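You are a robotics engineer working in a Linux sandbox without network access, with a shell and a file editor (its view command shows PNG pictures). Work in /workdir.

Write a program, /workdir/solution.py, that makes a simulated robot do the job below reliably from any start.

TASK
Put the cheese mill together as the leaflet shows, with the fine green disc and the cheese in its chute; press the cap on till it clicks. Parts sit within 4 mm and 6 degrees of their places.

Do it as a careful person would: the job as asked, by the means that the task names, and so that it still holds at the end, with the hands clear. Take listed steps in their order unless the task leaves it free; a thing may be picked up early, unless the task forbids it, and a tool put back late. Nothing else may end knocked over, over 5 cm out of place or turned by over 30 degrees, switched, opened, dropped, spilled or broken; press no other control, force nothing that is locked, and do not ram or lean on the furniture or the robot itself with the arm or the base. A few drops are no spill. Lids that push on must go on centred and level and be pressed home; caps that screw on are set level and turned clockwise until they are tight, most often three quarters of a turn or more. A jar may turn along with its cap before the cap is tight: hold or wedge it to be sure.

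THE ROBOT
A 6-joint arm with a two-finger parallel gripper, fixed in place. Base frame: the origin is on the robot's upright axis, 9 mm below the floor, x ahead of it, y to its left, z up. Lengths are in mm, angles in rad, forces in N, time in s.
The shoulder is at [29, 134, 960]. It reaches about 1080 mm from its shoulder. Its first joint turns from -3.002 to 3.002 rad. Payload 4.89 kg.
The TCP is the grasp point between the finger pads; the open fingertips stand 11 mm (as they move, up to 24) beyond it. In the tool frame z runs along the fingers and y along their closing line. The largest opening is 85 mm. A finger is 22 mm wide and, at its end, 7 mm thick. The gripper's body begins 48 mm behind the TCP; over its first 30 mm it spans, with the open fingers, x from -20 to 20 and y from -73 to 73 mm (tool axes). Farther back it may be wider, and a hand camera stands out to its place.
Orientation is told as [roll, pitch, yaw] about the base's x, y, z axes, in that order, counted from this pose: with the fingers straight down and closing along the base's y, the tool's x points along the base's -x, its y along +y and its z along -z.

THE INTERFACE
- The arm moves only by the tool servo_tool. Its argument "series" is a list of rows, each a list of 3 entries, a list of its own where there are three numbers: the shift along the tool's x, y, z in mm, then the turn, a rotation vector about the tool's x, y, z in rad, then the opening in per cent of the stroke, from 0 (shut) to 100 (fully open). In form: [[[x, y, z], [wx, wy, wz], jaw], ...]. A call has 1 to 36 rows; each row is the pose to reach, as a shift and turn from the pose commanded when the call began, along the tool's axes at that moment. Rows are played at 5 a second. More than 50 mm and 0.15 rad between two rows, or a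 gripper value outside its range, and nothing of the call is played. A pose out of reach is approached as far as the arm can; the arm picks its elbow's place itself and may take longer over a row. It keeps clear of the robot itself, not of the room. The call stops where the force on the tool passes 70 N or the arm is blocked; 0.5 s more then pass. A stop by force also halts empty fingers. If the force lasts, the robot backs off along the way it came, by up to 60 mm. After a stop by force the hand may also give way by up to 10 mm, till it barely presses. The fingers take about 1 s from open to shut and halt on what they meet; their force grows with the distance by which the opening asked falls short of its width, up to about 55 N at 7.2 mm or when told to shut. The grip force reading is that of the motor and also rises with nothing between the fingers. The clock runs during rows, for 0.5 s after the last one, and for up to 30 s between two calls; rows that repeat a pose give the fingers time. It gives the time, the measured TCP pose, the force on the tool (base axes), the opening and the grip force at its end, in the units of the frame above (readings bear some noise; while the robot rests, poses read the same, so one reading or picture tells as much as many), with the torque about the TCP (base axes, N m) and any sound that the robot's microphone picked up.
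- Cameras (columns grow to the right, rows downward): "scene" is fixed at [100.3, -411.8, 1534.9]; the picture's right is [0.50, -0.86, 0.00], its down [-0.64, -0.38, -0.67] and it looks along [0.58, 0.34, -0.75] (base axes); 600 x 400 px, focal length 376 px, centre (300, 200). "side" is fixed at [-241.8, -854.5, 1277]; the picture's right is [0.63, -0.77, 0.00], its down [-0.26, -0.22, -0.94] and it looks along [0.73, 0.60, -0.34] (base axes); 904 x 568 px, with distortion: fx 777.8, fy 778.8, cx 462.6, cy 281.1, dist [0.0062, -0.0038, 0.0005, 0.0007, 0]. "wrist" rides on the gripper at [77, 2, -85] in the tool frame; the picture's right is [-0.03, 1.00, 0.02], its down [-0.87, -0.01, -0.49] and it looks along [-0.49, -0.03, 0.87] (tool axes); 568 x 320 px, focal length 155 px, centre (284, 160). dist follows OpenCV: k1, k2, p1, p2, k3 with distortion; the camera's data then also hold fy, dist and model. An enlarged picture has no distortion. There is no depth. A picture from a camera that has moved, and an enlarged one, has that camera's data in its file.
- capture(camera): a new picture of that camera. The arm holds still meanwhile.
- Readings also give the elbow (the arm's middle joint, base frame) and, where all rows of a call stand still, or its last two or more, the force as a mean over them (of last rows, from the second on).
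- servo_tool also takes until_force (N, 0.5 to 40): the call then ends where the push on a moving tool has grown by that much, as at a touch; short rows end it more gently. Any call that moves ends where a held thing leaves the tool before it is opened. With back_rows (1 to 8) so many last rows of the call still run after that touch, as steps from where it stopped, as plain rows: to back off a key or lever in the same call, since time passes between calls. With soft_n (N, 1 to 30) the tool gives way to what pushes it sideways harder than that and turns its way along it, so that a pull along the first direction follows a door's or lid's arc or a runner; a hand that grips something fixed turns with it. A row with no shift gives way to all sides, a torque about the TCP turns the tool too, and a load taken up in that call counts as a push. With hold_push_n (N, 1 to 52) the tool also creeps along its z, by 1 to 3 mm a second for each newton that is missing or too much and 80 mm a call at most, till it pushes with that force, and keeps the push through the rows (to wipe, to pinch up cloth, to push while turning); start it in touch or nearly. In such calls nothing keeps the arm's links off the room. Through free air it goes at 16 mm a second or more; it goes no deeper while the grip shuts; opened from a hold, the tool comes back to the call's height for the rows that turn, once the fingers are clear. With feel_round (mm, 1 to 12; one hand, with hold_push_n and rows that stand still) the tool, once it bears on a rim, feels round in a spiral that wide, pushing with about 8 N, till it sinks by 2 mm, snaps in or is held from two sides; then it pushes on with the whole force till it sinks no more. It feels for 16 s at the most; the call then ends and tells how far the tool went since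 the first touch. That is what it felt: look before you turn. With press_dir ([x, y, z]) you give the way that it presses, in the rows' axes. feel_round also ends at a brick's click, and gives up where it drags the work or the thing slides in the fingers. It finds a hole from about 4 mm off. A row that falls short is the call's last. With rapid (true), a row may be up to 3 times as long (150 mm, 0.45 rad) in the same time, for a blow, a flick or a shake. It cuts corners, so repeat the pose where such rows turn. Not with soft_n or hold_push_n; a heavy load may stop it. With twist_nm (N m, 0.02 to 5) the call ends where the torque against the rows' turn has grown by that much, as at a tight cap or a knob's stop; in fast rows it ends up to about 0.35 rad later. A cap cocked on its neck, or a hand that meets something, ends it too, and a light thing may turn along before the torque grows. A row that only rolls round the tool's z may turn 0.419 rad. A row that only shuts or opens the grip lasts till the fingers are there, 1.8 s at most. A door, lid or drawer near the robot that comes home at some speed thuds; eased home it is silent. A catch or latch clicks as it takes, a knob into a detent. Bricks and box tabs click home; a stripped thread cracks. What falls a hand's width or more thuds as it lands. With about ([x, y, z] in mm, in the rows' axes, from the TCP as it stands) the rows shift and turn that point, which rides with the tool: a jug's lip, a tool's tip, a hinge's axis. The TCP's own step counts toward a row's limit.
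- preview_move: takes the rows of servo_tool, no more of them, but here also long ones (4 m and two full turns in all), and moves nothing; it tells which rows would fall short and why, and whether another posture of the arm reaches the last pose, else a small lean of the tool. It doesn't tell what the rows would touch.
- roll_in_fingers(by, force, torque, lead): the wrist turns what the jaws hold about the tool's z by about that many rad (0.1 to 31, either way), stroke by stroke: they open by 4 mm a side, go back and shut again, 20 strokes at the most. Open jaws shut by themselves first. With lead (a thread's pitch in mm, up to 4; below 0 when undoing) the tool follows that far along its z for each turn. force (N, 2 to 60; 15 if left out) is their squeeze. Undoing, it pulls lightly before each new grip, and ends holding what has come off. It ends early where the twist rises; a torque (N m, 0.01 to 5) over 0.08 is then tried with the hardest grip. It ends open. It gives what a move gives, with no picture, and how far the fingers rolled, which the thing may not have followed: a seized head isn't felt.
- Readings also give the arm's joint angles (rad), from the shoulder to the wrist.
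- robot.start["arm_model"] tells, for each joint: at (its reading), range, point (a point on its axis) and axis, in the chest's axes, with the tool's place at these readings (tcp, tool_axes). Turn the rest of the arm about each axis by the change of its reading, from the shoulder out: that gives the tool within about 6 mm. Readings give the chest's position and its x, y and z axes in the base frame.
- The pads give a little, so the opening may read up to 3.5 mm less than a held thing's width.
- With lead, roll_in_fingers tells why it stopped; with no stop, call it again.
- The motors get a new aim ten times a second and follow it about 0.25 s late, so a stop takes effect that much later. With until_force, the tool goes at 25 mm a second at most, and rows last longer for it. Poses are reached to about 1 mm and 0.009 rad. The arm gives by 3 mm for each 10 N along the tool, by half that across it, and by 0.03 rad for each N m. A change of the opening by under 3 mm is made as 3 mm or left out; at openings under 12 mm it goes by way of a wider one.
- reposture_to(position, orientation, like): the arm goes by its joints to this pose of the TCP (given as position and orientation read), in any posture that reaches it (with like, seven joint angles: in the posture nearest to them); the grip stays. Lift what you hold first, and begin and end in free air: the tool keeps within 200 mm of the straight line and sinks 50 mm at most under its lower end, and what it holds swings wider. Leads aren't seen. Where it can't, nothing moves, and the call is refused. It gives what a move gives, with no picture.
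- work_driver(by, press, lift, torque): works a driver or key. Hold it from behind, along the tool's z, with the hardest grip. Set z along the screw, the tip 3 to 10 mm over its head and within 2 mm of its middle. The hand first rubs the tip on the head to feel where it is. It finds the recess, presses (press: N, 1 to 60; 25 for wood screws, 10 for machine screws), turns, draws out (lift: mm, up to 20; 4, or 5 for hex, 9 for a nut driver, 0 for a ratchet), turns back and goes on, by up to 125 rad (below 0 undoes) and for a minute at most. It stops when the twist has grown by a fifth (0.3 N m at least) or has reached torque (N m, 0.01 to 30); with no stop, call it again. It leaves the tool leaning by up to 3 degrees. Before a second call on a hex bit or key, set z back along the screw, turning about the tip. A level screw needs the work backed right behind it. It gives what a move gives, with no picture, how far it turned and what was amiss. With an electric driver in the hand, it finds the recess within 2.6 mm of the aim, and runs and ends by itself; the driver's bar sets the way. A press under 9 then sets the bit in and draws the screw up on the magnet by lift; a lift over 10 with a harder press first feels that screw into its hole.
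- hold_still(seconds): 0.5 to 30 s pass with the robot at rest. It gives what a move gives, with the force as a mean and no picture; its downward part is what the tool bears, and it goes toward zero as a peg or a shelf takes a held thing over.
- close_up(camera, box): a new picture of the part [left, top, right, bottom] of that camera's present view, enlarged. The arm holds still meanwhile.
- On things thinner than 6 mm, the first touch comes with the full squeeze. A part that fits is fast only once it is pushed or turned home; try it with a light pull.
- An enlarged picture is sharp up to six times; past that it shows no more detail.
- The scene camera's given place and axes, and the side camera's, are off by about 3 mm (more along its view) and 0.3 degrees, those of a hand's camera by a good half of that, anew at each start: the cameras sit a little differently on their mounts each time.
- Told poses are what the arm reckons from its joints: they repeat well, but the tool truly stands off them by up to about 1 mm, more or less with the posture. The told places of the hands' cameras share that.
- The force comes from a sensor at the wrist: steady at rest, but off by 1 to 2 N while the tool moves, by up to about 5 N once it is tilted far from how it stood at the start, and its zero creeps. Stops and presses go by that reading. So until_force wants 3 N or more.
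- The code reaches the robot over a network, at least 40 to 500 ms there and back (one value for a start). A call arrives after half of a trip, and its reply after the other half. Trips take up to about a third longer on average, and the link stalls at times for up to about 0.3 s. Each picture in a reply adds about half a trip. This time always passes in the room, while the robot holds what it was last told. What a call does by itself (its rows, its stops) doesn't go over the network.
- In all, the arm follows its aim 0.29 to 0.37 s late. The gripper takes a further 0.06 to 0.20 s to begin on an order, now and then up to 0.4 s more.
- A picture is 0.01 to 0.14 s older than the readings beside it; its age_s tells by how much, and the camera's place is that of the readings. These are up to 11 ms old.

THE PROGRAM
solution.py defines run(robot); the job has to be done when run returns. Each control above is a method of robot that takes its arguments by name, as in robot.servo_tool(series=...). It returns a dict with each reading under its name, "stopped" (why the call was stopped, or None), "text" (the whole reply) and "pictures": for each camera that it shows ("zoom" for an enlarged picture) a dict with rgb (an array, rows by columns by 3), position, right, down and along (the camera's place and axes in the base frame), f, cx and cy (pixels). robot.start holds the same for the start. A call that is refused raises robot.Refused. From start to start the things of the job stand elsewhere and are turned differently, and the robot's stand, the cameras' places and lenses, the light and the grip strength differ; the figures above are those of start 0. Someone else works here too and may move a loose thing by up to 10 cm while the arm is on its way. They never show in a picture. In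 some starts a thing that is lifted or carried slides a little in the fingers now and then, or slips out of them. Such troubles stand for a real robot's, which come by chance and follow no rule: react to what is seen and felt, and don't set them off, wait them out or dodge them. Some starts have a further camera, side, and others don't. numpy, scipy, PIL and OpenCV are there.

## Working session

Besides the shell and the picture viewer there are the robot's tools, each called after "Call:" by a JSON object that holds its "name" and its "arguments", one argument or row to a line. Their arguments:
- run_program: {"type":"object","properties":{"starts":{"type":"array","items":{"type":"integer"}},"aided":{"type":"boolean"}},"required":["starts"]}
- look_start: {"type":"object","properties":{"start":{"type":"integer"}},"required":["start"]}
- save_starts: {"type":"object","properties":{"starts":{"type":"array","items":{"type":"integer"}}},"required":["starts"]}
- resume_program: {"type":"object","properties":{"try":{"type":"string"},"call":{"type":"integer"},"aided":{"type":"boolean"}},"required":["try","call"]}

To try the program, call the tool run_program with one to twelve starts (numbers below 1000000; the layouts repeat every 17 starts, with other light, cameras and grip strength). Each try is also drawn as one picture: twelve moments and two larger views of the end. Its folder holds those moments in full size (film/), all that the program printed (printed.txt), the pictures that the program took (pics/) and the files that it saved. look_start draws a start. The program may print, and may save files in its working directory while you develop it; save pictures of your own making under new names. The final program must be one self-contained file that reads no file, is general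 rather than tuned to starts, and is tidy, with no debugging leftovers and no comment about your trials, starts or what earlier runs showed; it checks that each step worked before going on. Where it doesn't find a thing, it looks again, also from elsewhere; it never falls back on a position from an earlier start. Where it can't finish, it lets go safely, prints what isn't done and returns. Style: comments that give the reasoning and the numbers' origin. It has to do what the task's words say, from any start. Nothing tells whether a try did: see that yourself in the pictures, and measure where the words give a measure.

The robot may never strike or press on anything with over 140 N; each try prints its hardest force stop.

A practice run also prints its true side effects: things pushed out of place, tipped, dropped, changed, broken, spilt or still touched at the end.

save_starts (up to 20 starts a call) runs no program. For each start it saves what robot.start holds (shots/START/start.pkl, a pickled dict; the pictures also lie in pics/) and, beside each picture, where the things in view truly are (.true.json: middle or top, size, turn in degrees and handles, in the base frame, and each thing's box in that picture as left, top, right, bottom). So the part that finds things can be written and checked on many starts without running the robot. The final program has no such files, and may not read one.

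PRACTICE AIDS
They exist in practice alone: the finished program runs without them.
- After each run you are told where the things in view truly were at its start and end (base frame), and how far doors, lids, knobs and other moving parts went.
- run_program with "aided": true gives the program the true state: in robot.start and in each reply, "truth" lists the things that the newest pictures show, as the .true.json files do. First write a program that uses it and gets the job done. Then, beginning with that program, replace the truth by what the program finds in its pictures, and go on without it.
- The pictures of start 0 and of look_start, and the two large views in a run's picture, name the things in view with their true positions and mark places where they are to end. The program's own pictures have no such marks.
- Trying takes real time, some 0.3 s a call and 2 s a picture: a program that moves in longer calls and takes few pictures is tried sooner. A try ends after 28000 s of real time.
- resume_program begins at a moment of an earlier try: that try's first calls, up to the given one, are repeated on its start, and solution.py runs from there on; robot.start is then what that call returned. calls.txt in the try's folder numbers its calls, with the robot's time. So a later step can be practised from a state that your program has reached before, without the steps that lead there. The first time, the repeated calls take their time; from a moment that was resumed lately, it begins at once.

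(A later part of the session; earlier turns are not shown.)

```bash
cd /workdir; cat src/60_scout.py
```

```text
# ----------------------------------------------------------------------------------------------
# Finding the parts
# ----------------------------------------------------------------------------------------------

# Shares of a shape's edges that a fit finds. A true one has 0.7 to 0.95; where the part is gone, about
# 0.2 are left; a search through clutter comes up to 0.6.
STILL_THERE, FOUND = 0.5, 0.65
WIDE = (8, 6, 4, 2, 1.2, 0.8)       # a fit's widths in pixels for a rough first guess
STANDING = (3, 3, 0.5, 0.004, 0.004, 0.06)      # a fit's slack for a part that stands on a known level
FREE = (4, 4, 4, 0.1, 0.1, 0.1)
CUBE = grid(*[np.linspace(-1, 1, 7)] * 3).reshape(-1, 3)


class Setback(Exception):
    """A step has not worked, but may on another try."""


class GiveUp(Exception):
    """The job can't be finished."""


class Scout:
    """Moves the hand's camera about and notes in the room what it finds."""

    def __init__(self, robot, arm, eyes, room):
        self.robot, self.arm, self.eyes, self.room = robot, arm, eyes, room
        self.centre = self.latest = None

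    def go(self, goal):
        """Take the empty hand somewhere, its fingers out of the camera's way."""
        arm, room = self.arm, self.room
        arm.jaw = 70
        if room.plan:
            route = room.route(goal, arm.jaw)
        else:
            route = [shift(z=max(room.table + 330 - arm.tool[2, 3], 0)) @ arm.tool, goal]
        if not arm.move(*route):
            arm.move(shift(z=60) @ arm.tool, until_force=15)
            raise Setback("the hand was stopped on its way")

    def look(self, points, margin, distance, side=0.0, lean=0.0):
        """A picture of points from the easiest pose that has about this yaw off the arm's, and this lean."""
        middle = (points.min(0) + points.max(0)) / 2
        azimuth, known, options = self.arm.azimuth(middle), self.room.points(), []
        for turn, tilt, farther in grid((0, -0.4, 0.4, -0.9, 0.9), (0, 0.2, 0.45), (0, 70)).reshape(-1, 3):
            yaw = azimuth + side + turn
            tool = self.eyes.view(middle, yaw, distance + farther, lean + tilt)
            options.append((self.room.cost(shift(z=-20) @ tool, 70, known) + 10 * turn ** 2 + farther / 30, tool))
        cost, tool = min(options, key=lambda option: option[0])
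        if cost == np.inf:
            return []
        self.go(tool)
        return [self.eyes.snap(points, margin)]

    def overview(self, centre):
        """Four wide pictures whose strips of 1250 x 550 mm cross over a centre."""
        arm, pictures = self.arm, []
        for side, lean in ((-1.18, 0.2), (-0.39, 0), (0.39, 0), (1.18, 0.2)):
            yaw = arm.azimuth(centre) + side
            views = [self.eyes.view(centre, yaw, 570, tilt) for tilt in (lean, 0.3, 0.45)]
            view = next((view for view in views if arm.reaches(view, self.room.table)), views[-1])
            self.go(view)
            arm.move(view)      # a second, short move ends nearer to the pose, so that overviews compare well
            # The fingers fill the lower part of the whole picture.
            pictures.append(self.eyes.zoom(np.tile(self.eyes.whole.size, 2) * (0.2, 0, 0.8, 0.6)))
        return Overview(pictures, self.room.plan or Plan(centre))

    def overviews(self):
        """The latest overview, then new ones from either side of it."""
        yield self.latest
        for aside in (150, -150):
            yield self.overview(self.centre + aside * heading(self.arm.azimuth(self.centre) + np.pi / 2))

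    def fit(self, part, guess, pictures, slack):
        """The best fit near a guess; the three ways round of the keyed parts look nearly alike."""
        ways = (0, THIRD, -THIRD) if part.shape in (BASE, HOUSING, LID) and not part.fitted else (0,)
        frame = shift(*apply(guess, part.shape.middle))
        fits = [Fit(part.shape, guess @ spin(way), pictures, slack, frame, self.room.screens(part), widths=WIDE)
                for way in ways]
        return max(fits, key=lambda fit: fit.score)

    @staticmethod
    def believable(part, fit, pictures):
        """Whether a fit rests on enough edges; the two discs differ only in colour."""
        if fit.score < FOUND or fit.count < 45:
            return False
        hub = apply(fit.at, [8 * heading(angle) + 18 * UP for angle in range(6)])
        red, green, _ = np.median([picture.colours(picture.project(hub)[0]) for picture in pictures], (0, 1, 2))
        return part.shape is not DISC or (green > red) == (part.name == "green disc")

    def standing(self, part, guess, pivot, pictures, span, slack=STANDING):
        """The fit of a part that stands within span of a guess, turned any way about a pivot."""
        search = Search(part.shape, pivot, pictures, self.room.screens(part), self.room.table - 10 * slack[2])
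        return self.fit(part, search.level(guess, pivot, span, 2.5, part.yaws(3))[0], pictures, slack)

    def marks(self, part, overview, foot=0.0):
        """Where an overview shows a part's mark on the open table, ranked by colour and outline."""
        room, mark = self.room, part.mark
        allowed = (room.outside < 30) & (room.heights(5, part) <= room.table)
        search = Search(part.shape, self.centre, overview.pictures, room.screens(part), room.table)
        rated = [(min(colour, 0.4) + search.level(shift(*at - mark.at), at, 16, 4, part.yaws(8))[1], at)
                 for at, colour in overview.marks(mark, room.table + foot + mark.at[2], allowed)]
        return [at for _, at in sorted(rated, key=lambda item: -item[0])[:4]]

    def find_standing(self, part, overview, foot=0.0, slack=STANDING):
        """Look at a part's marks from 430 mm, which keeps the hand over the leaflets; true if it is found."""
        for place in self.marks(part, overview, foot):
            reach = length((part.shape.points - part.mark.at)[:, :2]).max()
            pictures = self.look(np.array([place, place - UP * part.mark.at]), reach + 20, 430)
            if pictures:
                fit = self.standing(part, shift(*place - part.mark.at), place, pictures, 20, slack)
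                if self.believable(part, fit, pictures):
                    part.at = fit.at
                    return True
        return False

    def find_base(self):
        """Find the base about where the scene camera looks, and with it the table's height."""
        base, scene = self.room.base, Picture(self.robot.start["pictures"]["scene"])
        for aside, higher in ((0, 0), (-0.3, 30), (0.3, -30)):
            centre = scene.on_level(scene.centre * (1, 1 + aside), self.room.table + higher)
            overview = self.overview(centre)
            near = length(overview.plan.places(centre[2]) - centre) < 300
            for place, _ in list(overview.marks(base.mark, centre[2] + base.mark.at[2], near))[:4]:
                pictures = self.look(place[None], 110, 450)
                if pictures:
                    fit = self.standing(base, shift(*place - base.mark.at), place, pictures, 15, (10, 10, 20, 0, 0, 0.1))
                    if self.believable(base, fit, pictures):
                        base.at, self.room.table = fit.at, fit.at[2, 3]
                        return pictures
        raise GiveUp("the mill's base was not found")

    def calibrate(self, pictures):
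        """Refine the base and the camera's seat together; only leaning views tell their heights apart."""
        base = self.room.base
        for side, lean in ((-1.5, 0), (-1.5, 0.45), (0, 0.5), (0, 0), (0, -0.2), (1.5, 0), (1.5, 0.45), (1.5, -0.4)):
            yaw = self.arm.azimuth(base.middle) + side
            view = self.eyes.view(base.middle, yaw, 240, lean)
            if self.arm.reaches(view, self.room.table) and self.arm.move(view):
                pictures.append(self.eyes.snap(base.points, 12))
        for _ in range(2):
            fit = Fit(BASE, base.at, pictures, (5, 5, 8, 0, 0, 0.05), mount_slack=[2, 2, 5, 0.004, 0.004, 0.004],
                      widths=(10, *WIDE))
            self.eyes.correction = self.eyes.correction @ fit.mount
            base.at = self.fit(base, fit.at, pictures, (1, 1, 1, 0, 0, 0.05)).at
        if fit.score < STILL_THERE:
            raise GiveUp("the mill's base could not be measured")
        base.fitted, self.room.table, self.centre = True, base.at[2, 3], base.at[:3, 3]

    def find_rack(self, overview):
        """The crank's red knob leads to the rack, and the rack's holes to the bare steel parts."""
        room, crank, rack = self.room, self.room.named("crank"), self.room.rack
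        steel = [part for part in room.parts if part.shape in (LEG, SPINDLE) and not part.fitted]
        for thing in (rack, crank, *steel):
            thing.at = None
        if not self.find_standing(crank, overview, 22.7, (3, 3, 0.5, 0.05, 0.05, 0.06)):
            return
        peg = np.r_[crank.at[:2, 3], room.table]
        guess = self.standing(rack, shift(*peg) @ shift(-PEG), peg, self.look(peg[None], 240, 430), 3).at
        for side in (0, -1.2, 1.2):
            pictures = self.look(apply(guess, [*RACK.points, *RACK.points + 80 * UP]), 10, 400, side, 0.2)
            fit = self.fit(rack, guess, pictures, STANDING)
            if fit.score < STILL_THERE:
                continue
            rack.at = fit.at
            for hole in (rack.at @ shift(x) for x in HOLES):
                missing = {part.shape: part for part in reversed(steel) if part.at is None}.values()
                if missing and all(part.at is None or apart(part.at, hole) > 10 for part in steel):
                    fits = {part: self.fit(part, hole @ shift(z=22 - part.entry), pictures, STANDING)
                            for part in missing}
                    part = max(fits, key=lambda part: fits[part].score)
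                    part.at = fits[part].at if fits[part].score > FOUND else None
            if all(part.at is not None for part in steel):
                return

    def survey(self):
        """Find the base, then the other parts; what is missing is looked for from further places."""
        self.calibrate(self.find_base())
        room, self.latest = self.room, self.overview(self.centre)
        for overview in self.overviews():
            room.chart(overview)
            if any(part.at is None for part in room.parts if not part.mark):
                self.find_rack(overview)
            # Large parts first: their details can pass for small ones.
            for part in sorted([*room.parts, room.spare], key=lambda part: -part.shape.radius):
                if part.at is None and part.mark and part.shape is not CRANK:
                    self.find_standing(part, overview)
            missing = [part.name for part in room.parts if part.at is None]
            if not missing:
                return
        raise GiveUp(f"these parts were not found: {', '.join(missing)}")

    def hunt(self, part, places, guesses, framed, margin):
        """Look from three sides for a part that lies anyhow with its core at one of the places.

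        It gives the best fit and the pictures, which hold the framed points with a margin.
        """
        room = self.room
        pictures = sum((self.look(framed, margin, 330, side, 0.2) for side in (-1.9, 0, 1.9)), [])
        if pictures:
            search = Search(part.shape, places.mean(0), pictures, room.screens(part), room.table)
            tops = room.heights(part.shape.radius, part)
            guesses = guesses + search.anyhow(places, [*part.rests, roll(np.pi)],
                                              lambda spots: tops[room.plan.cells(spots)])
        return max((self.fit(part, guess, pictures, FREE) for guess in guesses), key=Fit.merit), pictures

    def leads(self, part, lost, earlier):
        """Sets of places where a part may be that was last known at the pose lost, the likeliest first."""
        room, last = self.room, apply(lost, part.shape.core)
        around = CUBE * max(0.6 * part.shape.radius, 18)
        ceiling = (room.heights(30, part) + part.shape.radius) * (room.outside < 30)
        clusters = Changes(earlier, self.latest, room.screens(part), room.table).clusters(ceiling)
        clusters.sort(key=lambda places: (length((places - last)[:, :2]).min() + 100) / min(len(places), 200))
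        yield from [*clusters[:2], last + around, *clusters[2:5]]
        for overview in self.overviews() if part.mark else ():
            yield from (place + around for place in self.marks(part, overview)[:2])

    def find_again(self, part, lost, earlier):
        """Follow the leads, with a closer look at each likely fit, till one is beyond doubt."""
        fits = []
        for places in self.leads(part, lost, earlier):
            fit, _ = self.hunt(part, places, [lost], places, 10 + part.shape.radius / 2)
            if fit.score > STILL_THERE:
                fit, pictures = self.hunt(part, apply(fit.at, part.shape.core) + 6 * CUBE, [fit.at],
                                          apply(fit.at, part.shape.points), 12)
                if self.believable(part, fit, pictures) and self.room.rests(part, fit.at):
                    fits.append(fit)
                    if fit.score > 0.75 and fit.count > 150:
                        break
        if fits:
            part.at = part.handiest(max(fits, key=Fit.merit).at)
        return bool(fits)

    def review(self):
        """Take a new overview, and look again for each loose thing whose place has changed in it."""
        earlier, self.latest = self.latest, self.overview(self.centre)
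        changes = Changes(earlier, self.latest, self.room.screens(), self.room.table)
        for thing in self.room.things():
            changed, shown = changes.at(thing.points)
            if not thing.fitted and changed @ shown > 0.5 * shown.sum():
                self.find_again(thing, thing.at, earlier)
```

```bash
cd /workdir; cat src/10_geom.py src/20_parts.py src/30_fit.py
```

```text
import copy
import functools

import cv2
import numpy as np
from scipy import ndimage
from scipy.spatial import ConvexHull
from scipy.spatial.transform import Rotation

# ----------------------------------------------------------------------------------------------
# Poses: 4 x 4 matrices in the base frame, mm and rad
# ----------------------------------------------------------------------------------------------

UP = np.array([0.0, 0.0, 1.0])
THIRD = 2 * np.pi / 3


def pose(at=(0, 0, 0), turn=(0, 0, 0)):
    """The pose at a point, turned by a rotation vector."""
    matrix = np.eye(4)
    matrix[:3, :3] = Rotation.from_rotvec(turn).as_matrix()
    matrix[:3, 3] = at
    return matrix


def shift(x=0.0, y=0.0, z=0.0):
    return pose((x, y, z))


def spin(angle):
    return pose(turn=(0, 0, angle))


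def pitch(angle):
    return pose(turn=(0, angle, 0))


def roll(angle):
    return pose(turn=(angle, 0, 0))


def upright(at, yaw=0.0):
    return pose(at, (0, 0, yaw))


def inv(matrix):
    return np.linalg.inv(matrix)


def apply(matrix, points):
    return np.asarray(points, float) @ matrix[:3, :3].T + matrix[:3, 3]


def turn_of(matrix):
    return Rotation.from_matrix(matrix[:3, :3]).as_rotvec()


def yaw_of(matrix):
    return np.arctan2(matrix[1, 0] - matrix[0, 1], matrix[0, 0] + matrix[1, 1])


def tilt_of(matrix):
    return np.arccos(np.clip(matrix[2, 2], -1, 1))


def wrap(angle, period=2 * np.pi):
    return (angle + period / 2) % period - period / 2


def heading(angle):
    return np.array([np.cos(angle), np.sin(angle), 0.0])


def bearing(vector):
    return np.arctan2(vector[1], vector[0])


def length(vector):
    return np.linalg.norm(vector, axis=-1)


def apart(a, b):
    """The level distance between two poses."""
    return length(a[:2, 3] - b[:2, 3])


# ----------------------------------------------------------------------------------------------
# Shapes: unions of round and square solids, which give their edges and tell what they hide
# ----------------------------------------------------------------------------------------------

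SKIN = 0.15     # solids hide only what lies this far behind their surface, so not their own edges


def ticks(low, high, step=7.0):
    """Even steps from low to high, both included, none longer than step."""
    return np.linspace(low, high, int(np.ceil((high - low) / step)) + 1)


def grid(*axes):
    return np.stack(np.meshgrid(*axes, indexing="ij"), -1)


def slab(start, step, low, high):
    """The range of t over which start + t * step lies between low and high."""
    step = np.where(np.abs(step) < 1e-9, 1e-9, step)
    a, b = (low - start) / step, (high - start) / step
    return np.minimum(a, b), np.maximum(a, b)


def line_edge(a, b, outward, step):
    """Rows of [point, tangent, way into free air] along a straight edge, short of its corners."""
    a, b = np.array(a, float), np.array(b, float)
    count = max(1, int(length(b - a) / step))
    points = a + np.outer((np.arange(count) + 1) / (count + 1), b - a)
    return np.hstack([points, np.tile(np.r_[(b - a) / length(b - a), outward], (count, 1))])


class Round:
    """An upright cylinder or cone, with or without a bore. Pairs of radii are (bottom, top).

    edges names those that show: b and t for the bottom and top rims, B and T for the bore's, s for
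    the sides.
    """

    def __init__(self, z0, z1, radius, bore=0.0, at=(0, 0), edges="btBTs"):
        self.z, self.edge_names = (z0, z1), edges
        self.radius, self.bore = np.broadcast_to(radius, 2), np.broadcast_to(bore, 2)
        self.frame = shift(at[0], at[1])

    def edges(self, eye, step):
        for name, radius, z, side, end in zip("btBT", [*self.radius, *self.bore], self.z * 2,
                                              (1, 1, -1, -1), (1, -1, 1, -1)):
            if radius > 0 and name in self.edge_names:
                angle = np.linspace(0, 2 * np.pi, max(16, int(2 * np.pi * radius / step)), False)
                c, s, one = np.cos(angle), np.sin(angle), np.ones(len(angle))
                yield np.c_[radius * c, radius * s, z * one, -s, c, 0 * one,
                            side * c, side * s, end * one]
        # The sides show where the line of sight grazes the cone, prolonged to the eye's height.
        grazing = self.size_at(self.radius, eye[2]) / max(length(eye[:2]), 1e-6)
        if "s" in self.edge_names and abs(grazing) < 1:
            for side in (-1, 1):
                out = heading(bearing(eye) + side * np.arccos(grazing))
                yield line_edge(out * self.radius[0] + UP * self.z[0],
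                                out * self.radius[1] + UP * self.z[1], out, step)

    def size_at(self, pair, z):
        return pair[0] + (pair[1] - pair[0]) * (z - self.z[0]) / (self.z[1] - self.z[0])

    def fill(self):
        """Points all through the solid, for tests of clearance."""
        return np.array([(radius * np.cos(a), radius * np.sin(a), z) for z in ticks(*self.z)
                         for radius in ticks(self.size_at(self.bore, z), self.size_at(self.radius, z))
                         for a in ticks(0, 2 * np.pi, 7 / (radius + 4))[1:]])

    def distance(self, points):
        """About the distance from the surface; below zero inside."""
        out, z = length(points[:, :2]), points[:, 2]
        level = np.clip(z, *self.z)
        across = out - self.size_at(self.radius, level)
        if self.bore[0] > 0:
            across = np.maximum(across, self.size_at(self.bore, level) - out)
        return np.maximum(across, np.maximum(self.z[0] - z, z - self.z[1]))

    def hides(self, points, eye):
        ray = eye - points
        near, far = slab(points[:, 2], ray[:, 2], self.z[0] + SKIN, self.z[1] - SKIN)
        near, far = np.maximum(near, 0), np.minimum(far, 1)

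        def beyond(pair, t):
            at = points + ray * t[:, None]
            return length(at[:, :2]) - self.size_at(pair, at[:, 2])

        # Squared distance from the axis less squared radius is a parabola in t: try its vertex.
        size = self.size_at(self.radius, points[:, 2])
        growth = self.size_at(self.radius, eye[2]) - size
        curve = np.maximum((ray[:, :2] ** 2).sum(1) - growth ** 2, 1e-9)
        vertex = np.clip((size * growth - (points * ray)[:, :2].sum(1)) / curve, near, far)
        hit = (near < far) & (np.min([beyond(self.radius, t) for t in (near, far, vertex)], 0) < -SKIN)
        if self.bore[0] > 0:
            hit &= np.maximum(beyond(self.bore, near), beyond(self.bore, far)) > SKIN
        return hit


class Block:
    """An upright box with half sizes half, with or without a square bore; edges as for Round."""

    def __init__(self, z0, z1, half, bore=0.0, at=(0, 0), yaw=0.0, edges="btBTs"):
        self.z, self.edge_names = (z0, z1), edges
        self.half, self.bore = np.broadcast_to(half, 2), bore
        self.frame = upright((at[0], at[1], 0), yaw)

    def edges(self, eye, step):
        corners = np.array([(1, 1), (-1, 1), (-1, -1), (1, -1), (1, 1)])
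        for a, b in zip(corners, corners[1:]):
            for name, half, z, side, end in zip("btBT", [self.half] * 2 + [self.bore] * 2, self.z * 2,
                                                (1, 1, -1, -1), (1, -1, 1, -1)):
                if np.min(half) > 0 and name in self.edge_names:
                    yield line_edge([*a * half, z], [*b * half, z], [*side * (a + b) / 2, end], step)
            if "s" in self.edge_names:
                yield line_edge([*a * self.half, self.z[0]], [*a * self.half, self.z[1]], [*a, 0], step)

    def fill(self):
        points = grid(*(ticks(-half, half) for half in self.half), ticks(*self.z)).reshape(-1, 3)
        return points[np.abs(points[:, :2]).max(1) >= self.bore]

    def distance(self, points):
        out = np.abs(points[:, :2])
        across = (out - self.half).max(1)
        if self.bore > 0:
            across = np.maximum(across, self.bore - out.max(1))
        return np.maximum(across, np.maximum(self.z[0] - points[:, 2], points[:, 2] - self.z[1]))

    def hides(self, points, eye):
        ray = eye - points
        near, far = slab(points, ray, np.r_[-self.half, self.z[0]] + SKIN,
                         np.r_[self.half, self.z[1]] - SKIN)
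        near, far = np.maximum(near.max(1), 0), np.minimum(far.min(1), 1)
        hit = near < far
        if self.bore > 0:
            ends = [np.abs(points + ray * t[:, None])[:, :2].max(1) for t in (near, far)]
            hit &= np.maximum(*ends) > self.bore + SKIN
        return hit


class Shape:
    """A union of solids; step is the spacing of the samples on its edges."""

    def __init__(self, step, *solids):
        self.step, self.solids = step, solids
        self.into = [inv(solid.frame) for solid in solids]
        self.points = np.vstack([apply(solid.frame, solid.fill()) for solid in solids])
        self.middle = (self.points.min(0) + self.points.max(0)) / 2
        self.radius = length(self.points - self.middle).max()
        self.core = self.points[length(self.points - self.middle).argmin()]
        self.known_aspects = {}

    def distance(self, points):
        return np.min([s.distance(apply(m, points)) for s, m in zip(self.solids, self.into)], 0)

    def hides(self, points, eye):
        return np.any([s.hides(apply(m, points), apply(m, eye))
                       for s, m in zip(self.solids, self.into)], 0)

    def edges(self, eye):
        """Points and tangents of all edges, but for those where two solids join flush."""
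        points, tangents, probes = [], [], []
        for solid, into in zip(self.solids, self.into):
            for edge in solid.edges(apply(into, eye), self.step):
                points.append(apply(solid.frame, edge[:, :3]))
                tangents.append(edge[:, 3:6] @ solid.frame[:3, :3].T)
                probes.append(apply(solid.frame, edge[:, :3] + 0.3 * edge[:, 6:]))
        free = self.distance(np.vstack(probes)) > 0
        return np.vstack(points)[free], np.vstack(tangents)[free]

    def aspect(self, sector):
        """64 of the edge points seen from one sector of the sphere, then each 1 mm along its edge."""
        if sector not in self.known_aspects:
            polar, around = np.pi / 16 * np.array(divmod(sector, 32))
            way = np.sin(polar) * heading(around) + np.cos(polar) * UP
            points, tangents = self.edges(self.middle + 400 * way)
            seen = ~self.hides(points, self.middle + 400 * way) * (1 - (tangents @ way) ** 2)
            some = np.searchsorted(seen.cumsum(), (np.arange(64) + 0.5) / 64 * seen.sum())
            self.known_aspects[sector] = np.float32([*points[some], *(points + tangents)[some]])
        return self.known_aspects[sector]

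    def aspects(self, eyes):
        x, y, z = (eyes - self.middle).T
        polar, around = np.rint(16 / np.pi * np.arctan2([np.hypot(x, y), y], [z, x])).astype(int)
        sectors, index = np.unique(32 * polar + around % 32, return_inverse=True)
        return np.array([self.aspect(sector) for sector in sectors])[index]


def joined(items):
    """One shape, in the base frame, from several (shape, pose)."""
    solids = []
    for shape, at in items:
        for solid in map(copy.copy, shape.solids):
            solid.frame = at @ solid.frame
            solids.append(solid)
    return Shape(2.5, *solids)


# ----------------------------------------------------------------------------------------------
# The parts, as measured in close-ups from several sides. Each has its origin on its axis, at its foot.
# ----------------------------------------------------------------------------------------------

# The legs stand 122, 116 and 122 degrees apart, so housing and lid fit only one way round.
LEG_ANGLES = np.radians([90, 212, 328])
LEG_PLACES = [70 * heading(angle) for angle in LEG_ANGLES]
CHUTE = (0.0, -33.0)
HOLES, PEG = (-100, -52, -4, 44), 99.5      # along the rack, in which the steel parts stand


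def lugs(height):
    for angle, at in zip(LEG_ANGLES, LEG_PLACES):
        yield Round(0, height, 10.4, 5, at)
        yield Block(0, height, (5, 10.4), at=59 * heading(angle), yaw=angle, edges="bt")
        for side in (-1, 1):
            beside = 67 * heading(angle) + side * 8 * heading(angle + np.pi / 2)
            yield Block(0, height, (3, 2.4), at=beside, yaw=angle, edges="")


BASE = Shape(2.5, Round(0, 17.3, 88, edges="ts"), Round(17.3, 20, (88, 86), edges=""),
             Round(20, 24, 45.9, 41.75, edges="tT"),
             *[Round(20, 38, 11.85, 7.25, at, edges="btTs") for at in LEG_PLACES])
CUP = Shape(2.5, Round(0, 3.2, (38, 40), edges=""), Round(3.2, 47.5, (40, 46.8), (37.6, 44.6), edges="btBs"))
LEG = Shape(1.2, Round(0, 86, 6.95), Round(86, 115, 3.95, edges="bs"), Round(115, 119, (3.95, 2.2), edges="ts"))
HOUSING = Shape(2.5, Round(0, 22, 55.85, 51.85), Round(0, 12, 10.8, 5.4), *lugs(8),
                *[Block(0, 7, (22, 2.6), at=32 * heading(a), yaw=a, edges="bt") for a in LEG_ANGLES])
SPINDLE = Shape(1.2, Round(0, 16, 4.95, edges="bs"), Round(16, 20.2, 10.95), Round(20.2, 106, 4.95, edges="bs"),
                Round(106, 108, (4.95, 3.45), edges="t"))
DISC = Shape(2, Round(0, 2.2, 49.9, edges="t"), Round(2.2, 2.6, 46.3, edges="b"),
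             Round(2.4, 18, 9.95, 5.5, edges="btTs"))
LID = Shape(2, Round(0, 3.6, 56.15, 11.5), Block(3.6, 36, 16, 13, CHUTE), *lugs(3.6))
CHEESE = Shape(1, Block(0.7, 21.4, 10.8))
PUSHER = Shape(1.2, Block(0.3, 25.3, 11.4, edges="bs"), Block(25.3, 34.9, 14.65))
CRANK = Shape(1.5, Round(0, 60, 9.9, 5.4), Block(54.4, 59.8, (27, 5.8), at=(35, 0)),
              Round(63, 83, 8.9, at=(55, 0), edges="s"), Round(83, 88.3, (8.9, 6), at=(55, 0), edges="bts"))
CAP = Shape(1, Round(0, 14.2, 11, 5.3, edges="btBs"), Round(14.2, 17, (11, 3), edges=""))
RACK = Shape(4, Block(0, 22, (125.1, 25)), Round(22, 52, 4.4, at=(PEG, 0), edges=""))


# ----------------------------------------------------------------------------------------------
# Pictures, and fitting shapes to the edges in them
# ----------------------------------------------------------------------------------------------

class Picture:
    """A picture with its pinhole camera; screens are (shape, pose) of what blocks its view."""

    def __init__(self, data):
        self.rgb = np.asarray(data["rgb"], np.float32)
        self.f, self.centre = data["f"], np.array([data["cx"], data["cy"]]) - 0.5
        axes = Rotation.from_matrix(np.array([data[k] for k in ("right", "down", "along")]).T)
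        self.told = self.camera = pose(data["position"], axes.as_rotvec())
        self.size = np.array(self.rgb.shape[1::-1])
        self.screens = []
        self.smooth = cv2.GaussianBlur(self.rgb, (0, 0), 0.8)
        # Most of a picture is plain, so the median step between pixels is its grain.
        self.grain = np.median(length(np.diff(self.smooth[::4], axis=1)))

    @property
    def eye(self):
        return self.camera[:3, 3]

    def project(self, points):
        """Pixels and depths."""
        local = (np.asarray(points) - self.eye) @ self.camera[:3, :3]
        return self.centre + self.f * local[..., :2] / np.maximum(local[..., 2:], 1), local[..., 2]

    def on_level(self, pixel, z):
        """The point at height z that a pixel shows."""
        ray = self.camera[:3, :3] @ np.r_[(np.asarray(pixel) - self.centre) / self.f, 1]
        return self.eye + ray * (z - self.eye[2]) / min(ray[2], -1e-3)

    def hidden(self, points, screens):
        hidden = np.zeros(len(points), bool)
        rays = (points - self.eye) / length(points - self.eye)[:, None]
        for shape, at in screens:
            near = ~hidden & (length(np.cross(rays, apply(at, shape.middle) - self.eye)) < shape.radius + 1)
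            if near.any():
                hidden[near] = shape.hides(apply(inv(at), points[near]), apply(inv(at), self.eye))
        return hidden

    def shows(self, points, screens=()):
        pixels, depth = self.project(points)
        seen = (depth > 20) & (pixels > 2).all(1) & (pixels < self.size - 3).all(1)
        seen[seen] = ~self.hidden(points[seen], [*self.screens, *screens])
        return seen

    def outline(self, shape, at, screens=()):
        """The visible edge points of a shape, their pixels and the edges' normals in the picture."""
        points, tangents = shape.edges(apply(inv(at), self.eye))
        points, tangents = apply(at, points), tangents @ at[:3, :3].T
        pixels, depth = self.project(points)
        along = (self.project(points + 0.1 * tangents)[0] - pixels) / 0.1
        # An edge that points nearly at the camera is too foreshortened to tell anything.
        seen = self.shows(points, [(shape, at), *screens]) & (length(along) * depth > 0.2 * self.f)
        normals = along[seen, ::-1] * (1, -1)
        return points[seen], pixels[seen], normals / length(normals)[:, None]

    def colours(self, pixels):
        grid = np.asarray(pixels, np.float32).reshape(len(pixels), -1, 2)
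        return cv2.remap(self.smooth, grid, None, cv2.INTER_CUBIC, borderMode=cv2.BORDER_REPLICATE)

    def clearness(self, step, brightness):
        """0 to 1: how surely a colour step per pixel is an edge, and not grain or wood figure."""
        return step ** 2 / (step ** 2 + (1.5 * self.grain + 0.015 * brightness + 0.5) ** 2)

    def edges_across(self, pixels, normals, reach):
        """Along each normal, per pixel step: how clear an edge peaks there, and exactly where."""
        steps = np.arange(-reach - 2, reach + 3)
        line = pixels[:, None] + normals[:, None] * steps[:, None]
        beside = normals[:, None, ::-1] * (1.2, -1.2)
        profile = sum(self.colours(line + k * beside) for k in (-1, 0, 1)) / 3
        slope = length(profile[:, 2:] - profile[:, :-2]) / 2
        before, here, after = slope[:, :-2], slope[:, 1:-1], slope[:, 2:]
        # Sharpening in the camera rings beside strong edges; those echoes are left out.
        peak = (here >= before) & (here > after) & (here > 0.25 * cv2.dilate(here, np.ones((1, 9))))
        place = steps[2:-2] + peak * 0.5 * (after - before) / np.maximum(2 * here - before - after, 1e-6)
        return peak * self.clearness(here, profile[:, 2:-2].mean(2)), place

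    def depths(self, screens, floor):
        """For every 4th pixel, the depth at which its view ends on a screen or on the level floor."""
        pixels = grid(*(np.arange(2, size + 2, 4) for size in self.size))
        rays = np.dstack([(pixels - self.centre) / self.f, np.ones(pixels.shape[:2])]).reshape(-1, 3)
        rays = rays @ self.camera[:3, :3].T
        far = (floor - self.eye[2]) / np.minimum(rays[:, 2], -0.05)
        for screen in [*self.screens, *screens]:
            hit = np.flatnonzero(self.hidden(self.eye + rays * far[:, None], [screen]))
            step = far[hit]
            for _ in range(8 if len(hit) else 0):
                step = step / 2
                far[hit] -= step * self.hidden(self.eye + rays[hit] * (far[hit] - step)[:, None], [screen])
        return far.reshape(pixels.shape[:2])


def twist_rows(points, pulls, frame):
    """How edge offsets change with a small shift and turn in a frame; pulls is their change per mm."""
    axes = frame[:3, :3]
    return np.hstack([pulls @ axes, np.cross(points - frame[:3, 3], pulls) @ axes])


class Fit:
    """A shape's pose, refined till its edges lie on those in the pictures.

    slack holds the uncertainty of the first guess: three shifts and three turns in the axes of frame
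    (level axes at the shape if left out). With mount_slack, the hand camera's seat is refined too.
    score is the share of the edges that were found, spread the uncertainty that is left.
    """

    def __init__(self, shape, at, pictures, slack, frame=None, screens=(), mount_slack=None,
                 widths=(4.0, 2.0, 1.2, 0.8)):
        frame = shift(*at[:3, 3]) if frame is None else frame
        stiffness = np.diag(1 / np.maximum(np.r_[slack, mount_slack or [0] * 6], 1e-6) ** 2)
        cameras = [picture.camera for picture in pictures]
        change = np.zeros(12)
        self.at, self.score, self.count, self.spread = at, 0.0, 0, np.array(slack)
        for width in widths:
            found = [self.measure(shape, picture, frame, screens, int(3 * width + 1)) for picture in pictures]
            found = [item for item in found if item]
            if not found:
                return
            rows, clear, place = (np.vstack(column) for column in zip(*found))
            more, every = np.zeros(12), np.arange(len(rows))
            for _ in range(6):
                # Each sample takes the clearest edge near where it is now expected.
                likely = clear * np.exp(-0.5 * ((place - (rows @ more)[:, None]) / width) ** 2)
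                best = likely.argmax(1)
                # Neighbouring samples share their errors, so each counts as good to 1.5 widths only.
                weighted = rows.T * likely[every, best] / (1.5 * width) ** 2
                normal = weighted @ rows + stiffness
                more = np.linalg.solve(normal, weighted @ place[every, best] - stiffness @ change)
            change += more
            self.at = frame @ pose(change[:3], change[3:6]) @ inv(frame) @ at
            self.mount = pose(change[6:9], change[9:])
            if mount_slack:
                for picture, camera in zip(pictures, cameras):
                    picture.camera = camera @ self.mount
        miss = place - (rows @ more)[:, None]
        self.count = len(rows)
        self.score = (clear * np.exp(-0.5 * (miss / 1.5) ** 2)).max(1).sum() / (self.count + 5)
        self.spread = np.sqrt(np.diag(np.linalg.inv(normal)))[:6]

    def merit(self):
        """For telling unlike poses apart: a fit on few edges may be chance."""
        return (self.score - 0.4) * np.sqrt(self.count)

    def measure(self, shape, picture, frame, screens, reach):
        points, pixels, normals = picture.outline(shape, self.at, screens)
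        if len(points) < 5:
            return None
        pulls = np.c_[normals * picture.f, -(normals * (pixels - picture.centre)).sum(1)]
        pulls = pulls @ picture.camera[:3, :3].T / picture.project(points)[1][:, None]
        rows = np.hstack([twist_rows(points, pulls, frame), -twist_rows(points, pulls, picture.camera)])
        return (rows, *picture.edges_across(pixels, normals, reach))
```

```bash
cd /workdir; cat src/32_search.py src/35_spot.py src/40_arm.py
```

```text
# ----------------------------------------------------------------------------------------------
# Searching pictures for a shape, to give the fit its first guess
# ----------------------------------------------------------------------------------------------

def round_kernel(radius):
    return cv2.getStructuringElement(cv2.MORPH_ELLIPSE, (2 * int(radius) + 1,) * 2)


def poses_from(turns, places, anchor):
    """The poses that turn a shape about its point anchor and put that point at the places."""
    poses = np.tile(np.eye(4), (len(places), 1, 1))
    poses[:, :3, :3], poses[:, :3, 3] = turns, places - turns @ anchor
    return poses


class Search:
    """Rates many poses of a shape at once by the edges that the known things (screens) don't explain."""

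    def __init__(self, shape, near, pictures, screens, floor):
        self.shape, self.near, self.pictures, self.floor = shape, near, pictures, floor
        self.depths = [picture.depths(screens, floor) for picture in pictures]
        self.edges = [self.strange_edges(picture, screens) for picture in pictures]

    @staticmethod
    def strange_edges(picture, screens):
        """For 8 directions, how clear an edge runs across that direction at each pixel."""
        gx, gy = (cv2.Sobel(picture.smooth, cv2.CV_32F, *order) / 8 for order in ((1, 0), (0, 1)))
        xx, xy, yy = (gx * gx).sum(2), (gx * gy).sum(2), (gy * gy).sum(2)
        step = np.sqrt(xx + yy)
        ridge = step > 0.6 * cv2.dilate(step, np.ones((3, 3)))
        clear = picture.clearness(step / 1.5, picture.smooth.mean(2)) * ridge
        for i, (shape, at) in enumerate(screens):
            points, pixels, normals = picture.outline(shape, at, screens[:i] + screens[i + 1:])
            half = normals[:, ::-1] * (0.5, -0.5) * shape.step * picture.f / picture.project(points)[1][:, None]
            cv2.polylines(clear, list(np.int32(np.rint(np.stack([pixels - half, pixels + half], 1)))), False, 0, 4)
        direction = 0.5 * np.arctan2(2 * xy, xx - yy)
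        return [clear * np.cos(direction - np.float32(k * np.pi / 8)) ** 8 for k in range(8)]

    def rate(self, poses, slack):
        """For each pose, the share of the shape's edges that are found within slack mm."""
        total, count = np.zeros((2, len(poses)))
        for picture, depths, edges in zip(self.pictures, self.depths, self.edges):
            reach = int(np.clip(slack * picture.f / length(self.near - picture.eye), 1, 20))
            disc = round_kernel(reach)
            maps = np.array([cv2.GaussianBlur(cv2.dilate(e, disc), (0, 0), 0.5 * reach + 0.3) for e in edges])
            # Clutter has edges in all directions, so those along the wrong one count against it.
            maps -= 0.5 * np.roll(maps, 4, 0)
            for start in range(0, len(poses), 2000):
                some = slice(start, start + 2000)
                local = np.float32(inv(picture.camera) @ poses[some])
                turns, places = local[:, :3, :3], local[:, None, :3, 3]
                points = self.shape.aspects(-(places @ turns)[:, 0]) @ turns.transpose(0, 2, 1) + places
                depth = np.maximum(points[..., 2], 1)
                u, v = (points[..., k] / depth * float(picture.f) + float(picture.centre[k] + 0.5) for k in (0, 1))
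                way = np.rint(np.arctan2(u[:, :64] - u[:, 64:], v[:, 64:] - v[:, :64]) * (8 / np.pi)).astype(int) & 7
                u, v = u[:, :64].astype(int), v[:, :64].astype(int)
                seen = (u >= 0) & (v >= 0) & (u < picture.size[0]) & (v < picture.size[1])
                u, v = u * seen, v * seen
                seen &= depth[:, :64] < depths[u >> 2, v >> 2] + 3 + slack
                total[some] += (maps[way, v, u] * seen).sum(1)
                count[some] += seen.sum(1)
        # Hidden edges count as a fifth of a miss, or a pose could win by showing next to nothing.
        return total / (0.8 * count + 0.2 * 64 * len(self.pictures))

    def level(self, at, pivot, span, step, yaws):
        """The best pose, and its rating, of those shifted level within span and yawed about a pivot."""
        offsets = ticks(-span, span, step)
        places = pivot + grid(offsets, offsets, [0]).reshape(-1, 3)
        anchor = apply(inv(at), pivot)
        poses = np.vstack([poses_from((spin(yaw) @ at)[:3, :3], places, anchor) for yaw in yaws])
        ratings = self.rate(poses, 0.6 * step)
        return poses[ratings.argmax()], ratings.max()

    def anyhow(self, places, rests, tops):
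        """A few unlike poses that rate best, turned any way, with the shape's core at one of the places.

        Half of the random guesses start from the turns in which it rests on a level top. The best
        ones breed the next guesses, while the slack narrows. All have their lowest point between the
        floor and what tops tells for their place.
        """
        random, shape, core = np.random.default_rng(0), self.shape, self.shape.core
        hull = np.float32(shape.points[ConvexHull(shape.points).vertices] - core)
        count = int(2500 * shape.radius)
        turns = Rotation.from_quat(random.normal(size=(count, 4))).as_matrix()
        yaws = Rotation.from_rotvec(np.outer(random.uniform(-np.pi, np.pi, count // 2), UP)).as_matrix()
        turns[:count // 2] = yaws @ random.choice(np.array(rests)[:, :3, :3], count // 2)
        spots = random.choice(places, count) + random.normal(0, 2.5, (count, 3))
        for slack in np.geomspace(2 + shape.radius / 30, 0.7, 8):
            lowest = (np.float32(turns[:, 2]) @ hull.T).min(1)
            spots[:, 2] = np.clip(spots[:, 2], self.floor - lowest, tops(spots) - lowest)
            order = np.argsort(-self.rate(poses_from(turns, spots, core), slack))[:20000]
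            # One parent for each cell of place and axis keeps the guesses varied.
            cells = np.c_[spots[order], shape.radius * turns[order, :, 2], 6 * turns[order, :, 0]] // 8
            best = order[np.sort(np.unique(cells, axis=0, return_index=True)[1])[:int(150 * slack)]]
            turns, spots = turns[best], spots[best]
            parents = random.integers(len(best), size=20000)
            jolts = Rotation.from_rotvec(random.normal(0, 1.3 * slack / shape.radius, (len(parents), 3)))
            turns = np.vstack([turns, jolts.as_matrix() @ turns[parents]])
            spots = np.vstack([spots, spots[parents] + random.normal(0, 0.7 * slack, (len(parents), 3))])
        unlike = []
        for at in poses_from(turns, spots, core)[:len(best)]:
            if all(shape.distance(apply(inv(other) @ at, shape.points)).max() > 2 + shape.radius / 15
                   or other[:3, 2] @ at[:3, 2] < 0 for other in unlike):
                unlike.append(at)
        return unlike[:6]


# ----------------------------------------------------------------------------------------------
# Overviews: colour and change propose places, and the edges in a close-up then decide
# ----------------------------------------------------------------------------------------------

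CELL = 2.5          # mm per cell of a plan; the smallest part is 22 mm wide
PLAN_REACH = 650    # how far a plan goes from its centre: about as far as the overview shows

# What marks each colour, from the logarithms of red, green and blue. Only differences between a
# place and its surroundings are used, so the light's strength and cast drop out.
COLOURS = {
    "dark": lambda r, g, b: -np.maximum(r, g),
    "white": lambda r, g, b: (g + b) / 2,
    "teal": lambda r, g, b: (g + b) / 2 - r,
    "green": lambda r, g, b: g - (r + b) / 2,
    "yellow": lambda r, g, b: g + np.minimum(g - b - 0.5, 0) + 2 * np.minimum(g - r + 0.25, 0),
    "red": lambda r, g, b: r - g,
}


class Mark:
    """What gives a standing part away from above: a ring of one colour about its point at."""

    def __init__(self, colour, inner, outer, at):
        self.colour, self.inner, self.outer, self.at = COLOURS[colour], inner, outer, np.array(at, float)


def ring_mean(values, inner, outer, eighth=None):
    """The mean over a ring about each cell, or over one eighth of that ring."""
    steps = CELL * np.arange(-int(outer / CELL), int(outer / CELL) + 1)
    x, y = np.meshgrid(steps, steps)
    ring = (np.hypot(x, y) >= inner) & (np.hypot(x, y) <= outer)
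    if eighth is not None:
        ring &= abs(wrap(np.arctan2(y, x) - eighth * np.pi / 4)) < np.pi / 8
    return cv2.filter2D(np.float32(values), -1, ring.astype(np.float32) / ring.sum())


def logs(rgb):
    """Logarithms of colours; the offset keeps the grain of dark things from counting as colour."""
    return np.log(np.maximum(rgb, 0) + 20)


def tint(rgb):
    return logs(rgb) - logs(rgb).mean(-1, keepdims=True)


def distance_to(cells):
    return ndimage.distance_transform_edt(~cells, CELL)


class Plan:
    """A level grid about a centre."""

    def __init__(self, centre):
        self.corner = centre[:2] - PLAN_REACH
        self.axes = [ticks(c - PLAN_REACH, c + PLAN_REACH, CELL + 1e-6) for c in centre[:2]]

    def places(self, z):
        return grid(*self.axes, [z])[:, :, 0]

    def cells(self, points):
        index = np.clip(np.rint((points[..., :2] - self.corner) / CELL), 0, len(self.axes[0]) - 1)
        return index[..., 0].astype(int), index[..., 1].astype(int)


class Overview:
    """Wide pictures from high above, read on a plan: so they are true to scale at one height."""

    def __init__(self, pictures, plan):
        self.pictures, self.plan = pictures, plan

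    def plans(self, z):
        """For each picture, the colours at height z and where it shows them."""
        places = self.plan.places(z)
        for picture in self.pictures:
            seen = picture.shows(places.reshape(-1, 3)).reshape(places.shape[:2])
            yield picture.colours(picture.project(places)[0]), seen

    def bare(self, base):
        """Where the table is bare: its tint is nearer to that round the base than to the base's grey."""
        out = length(self.plan.places(base[2, 3]) - base[:3, 3])
        bare = np.zeros(out.shape, bool)
        for rgb, seen in self.plans(base[2, 3]):
            tints, rings = tint(rgb), [seen & (abs(out - radius) < 10) for radius in (130, 75)]
            if all(ring.sum() > 500 for ring in rings):
                wood, grey = (np.median(tints[ring], 0) for ring in rings)
                bare |= seen & (1.3 * length(tints - wood) < length(tints - grey))
        # Specks of wrong tint are smoothed away, and only the piece round the base is table.
        pieces = ndimage.label(ring_mean(bare, 0, 10) > 0.7)[0]
        return pieces == 1 + np.bincount(pieces[out < 200], minlength=2)[1:].argmax()

    def marks(self, mark, z, allowed):
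        """The places at height z where a mark stands out, and by how much, the clearest first."""
        total, weight = 0, 0.3
        for rgb, seen in self.plans(z):
            marked = mark.colour(*logs(rgb).transpose(2, 0, 1))
            # The directions in which it stands out least count: a bar or a rim stands out in the others.
            steps = [ring_mean(marked, mark.inner, mark.outer, k if mark.inner else None)
                     - ring_mean(marked, mark.outer + 6, mark.outer + 15, k) for k in range(8)]
            shown = ring_mean(seen, 0, mark.outer + 15) ** 4
            total, weight = total + shown * np.sort(steps, 0)[:4 if mark.inner else 2].mean(0), weight + shown
        response, places = allowed * total / weight, self.plan.places(z)
        for _ in range(12):
            if response.max() < 0.02:
                return
            place = places[np.unravel_index(response.argmax(), response.shape)]
            yield place, response.max()
            response[length(places - place) < mark.outer + 15] = 0


class Changes:
    """What differs between two overviews that were taken from the same poses."""

    def __init__(self, earlier, later, screens, floor):
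        self.plan, self.floor, self.views = later.plan, floor, []
        for old, new in zip(earlier.pictures, later.pictures):
            corners = np.float32([new.size * corner for corner in np.ndindex(2, 2)])
            there = np.float32(old.project(np.array([new.on_level(corner, floor) for corner in corners]))[0])
            was = cv2.warpPerspective(old.smooth, cv2.getPerspectiveTransform(there, corners),
                                      new.size.tolist(), borderMode=cv2.BORDER_REPLICATE)
            # With this offset, the grain is about 0.02 in dark and bright places alike.
            was, now = np.log(was + 70), np.log(new.smooth + 70)
            now -= np.median(now - was, (0, 1))
            # The arm comes back to within a pixel, so any colour from the neighbouring pixels passes.
            near = np.ones((3, 3))
            step = np.maximum(now - cv2.dilate(was, near), cv2.erode(was, near) - now).max(2)
            clear = np.clip(cv2.blur(np.maximum(step, 0), (3, 3)) / 0.04 - 0.5, 0, 1)
            depths = ndimage.minimum_filter(new.depths(screens, floor - 30), 2)
            self.views.append((new, cv2.dilate(clear, np.ones((5, 5))), depths))

    def at(self, points):
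        """For each point, how clearly it has changed (0 to 1) and in how many pictures it shows."""
        total, shown = np.zeros((2, len(points)))
        for picture, clear, depths in self.views:
            pixels, depth = picture.project(points)
            seen = (pixels > 3).all(1) & (pixels < picture.size - 4).all(1)
            u, v = (pixels.T * seen + 0.5).astype(int)
            seen &= depth < depths[u >> 2, v >> 2] + 3
            total, shown = total + seen * clear[v, u], shown + seen
        return total / np.maximum(shown, 1), shown

    def clusters(self, ceiling):
        """The changed points under a ceiling, which is a plan, grouped by nearness."""
        points = np.vstack([self.plan.places(z)[::2, ::2][ceiling[::2, ::2] > z]
                            for z in np.arange(self.floor + 3, ceiling.max(), 6)])
        points = points[self.at(points)[0] > 0.6]
        plan, cells = np.zeros(ceiling.shape, bool), self.plan.cells(points)
        plan[cells] = True
        labels = ndimage.label(ndimage.binary_dilation(plan, iterations=3))[0][cells]
        return [points[labels == label] for label in np.flatnonzero(np.bincount(labels) > 20)]


# ----------------------------------------------------------------------------------------------
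# The arm and its hand
# ----------------------------------------------------------------------------------------------

DOWN = np.diag([-1.0, 1.0, -1.0, 1.0])     # the tool at orientation [0, 0, 0]
STROKE = 85.0


def tip_length(opening):
    """How far the fingertips stand beyond the TCP: they swing from 11 mm open to 24 mm shut."""
    return 24 - 13 * (max(opening - 10, 0) / 75) ** 2


@functools.cache
def hand_shape(opening):
    """What of the hand stands in its camera's way: the pads, their linkages and the palm."""
    tip, gap = tip_length(opening), min(opening / 2, 8)
    pads = [Block(tip - 38, tip + 0.5, (11.6, 4.6), at=(0, side * (opening / 2 + 4))) for side in (-1, 1)]
    links = [Block(-60, tip - 37, (21, 35), at=(0, side * (gap + 35))) for side in (-1, 1)]
    return Shape(5, Block(-200, -52, (21, 75)), *pads, *links)


@functools.cache
def hand_hull(opening):
    """The room that the hand needs: pads, linkage, body, wrist, camera and the box opposite to it."""
    tip, half = tip_length(opening), opening / 2
    return Shape(5, Block(tip - 35, tip, (11, half + 8)), Block(tip - 45, tip - 35, (18, half + 20)),
                 Block(-48, tip - 45, (18, min(half + 42, 73))), Block(-90, -48, (20, 73)),
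                 Round(-320, -90, 42), Block(-125, -78, (32, 15), at=(66, 0)),
                 Block(-120, -80, (12, 18), at=(-42, 0)))


def rod(a, b, radius):
    """The shape and pose of a cylinder between two points."""
    turn = Rotation.align_vectors([b - a], [UP])[0].as_rotvec()
    return Shape(5, Round(0, length(b - a), radius)), pose(a, turn)


def lean_of(tool):
    """The rotation vector that takes straight down into the fingers' direction."""
    axis = np.cross(-UP, tool[:3, 2])
    return axis * np.arctan2(length(axis), -tool[2, 2]) / max(length(axis), 1e-9)


def facing(tool):
    """The tool's yaw: the way from its camera to its fingers."""
    return yaw_of(tool @ DOWN)


class Arm:
    def __init__(self, robot):
        self.robot = robot
        self.read(robot.start)
        self.jaw = min(self.opening, STROKE)
        model = robot.start["arm_model"]
        point, across = np.array(model["point"]), np.array(model["axis"][1])
        self.pivot = point[0] + robot.start["chest position"]
        self.offset = (point[6] - point[0]) @ across
        self.links = sum(length(np.cross(point[b] - point[a], across)) for a, b in ((1, 3), (3, 4)))
        self.wrist_link, self.hand_link = length(point[6] - point[5]), length(model["tcp"] - point[6])

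    def read(self, reply):
        turn = Rotation.from_euler("xyz", reply["orientation"]).as_rotvec()
        self.tool = pose(reply["position"], turn) @ DOWN
        self.force = np.array(reply.get("mean force", reply["wrist_force"]), float)
        self.opening, self.reply = reply["opening"], reply

    def azimuth(self, point):
        """The first joint's angle with the wrist over a point."""
        out = (np.asarray(point) - self.pivot)[:2]
        return bearing(out) - np.arcsin(min(1, self.offset / length(out)))

    def forearm(self, tool):
        """The level way that the arm points, the way of the wrist's first link, and where that begins."""
        wrist = apply(tool, (0, 0, -self.hand_link))
        ahead = heading(self.azimuth(wrist))
        link = UP * (tool[:3, 2] @ ahead) - ahead * tool[2, 2]
        return ahead, link, wrist - self.wrist_link * link / max(length(link), 1e-9)

    def reaches(self, tool, floor):
        """Whether a pose leaves the elbow bent, the wrist off its stops and the forearm over a floor."""
        ahead, link, end = self.forearm(tool)
        span = np.hypot((end - self.pivot) @ ahead, end[2] - self.pivot[2])
        last_joint = np.arctan2(link @ tool[:3, 1], -link @ tool[:3, 0])
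        return 160 < span < self.links - 12 and abs(last_joint) < 2.85 and end[2] - 45 > floor

    def wrist(self, tool):
        """The ends of the two drums that make the wrist; the forearm comes in two thirds along the second."""
        ahead, link, end = self.forearm(tool)
        return end - 60 * link, end + 60 * link, end, end + 190 * np.cross(ahead, UP)

    def screens(self):
        """What of the arm may stand in the way of the hand's camera."""
        a, b, c, d = self.wrist(self.tool)
        return [rod(a, b, 44), rod(c, d, 44), rod((c + 2 * d) / 3, np.array(self.reply["elbow"]), 48)]

    def between(self, start, goal, step):
        """Poses along a straight line, rolling the way that keeps the wrist off its stop."""
        yaws = [self.azimuth(t[:3, 3]) + wrap(facing(t) - self.azimuth(t[:3, 3])) for t in (start, goal)]
        a, b = (np.r_[t[:3, 3], lean_of(t), yaw] for t, yaw in zip((start, goal), yaws))
        count = int(max(length(b[:3] - a[:3]) / step, length(b[3:] - a[3:]) / 0.11)) + 1
        return [pose(v[:3], v[3:6]) @ spin(v[6]) @ DOWN for v in np.linspace(a, b, count + 1)[1:]]

    def play(self, rows, **options):
        jaw = float(np.clip(100 * self.jaw / STROKE, 0, 100))
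        series = [[row[:3, 3].tolist(), turn_of(row).tolist(), jaw] for row in rows]
        self.read(self.robot.servo_tool(series=series, **options))

    def move(self, *goals, steps=35, **options):
        """Go through the goals, each at its own mm per row; false if something stopped the tool."""
        path = [self.tool]
        for goal, step in zip(goals, np.broadcast_to(steps, len(goals))):
            path += self.between(path[-1], goal, step)
        while len(path) > 1:
            # A call takes 36 rows, and its rotation vectors step evenly only up to about 2 rad.
            rows = [inv(path[0]) @ p for p in path[1:35]]
            rows = rows[:next((i for i, row in enumerate(rows) if length(turn_of(row)) > 2), None)]
            path = path[len(rows):]
            self.play(rows + rows[-1:] * (2 if len(path) == 1 else 0), **options)
            if self.reply["stopped"]:
                return False
        return True

    def settle(self, goal, point):
        """Bring a point of the tool to where the goal has it: one move alone ends up to 1 mm off."""
        for _ in range(4):
            miss = apply(goal, point) - apply(self.tool, point)
            if length(miss[:2]) < 0.35 and abs(miss[2]) < 0.7:
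                return
            self.move(shift(*0.8 * miss) @ self.tool)

    def clicked(self):
        heard = [line for line in self.reply["text"].splitlines() if line.startswith("heard")]
        return any("snap" in line or "click" in line for line in heard)

    def set_jaw(self, opening):
        self.jaw = opening
        self.play([np.eye(4)] * 4)
```

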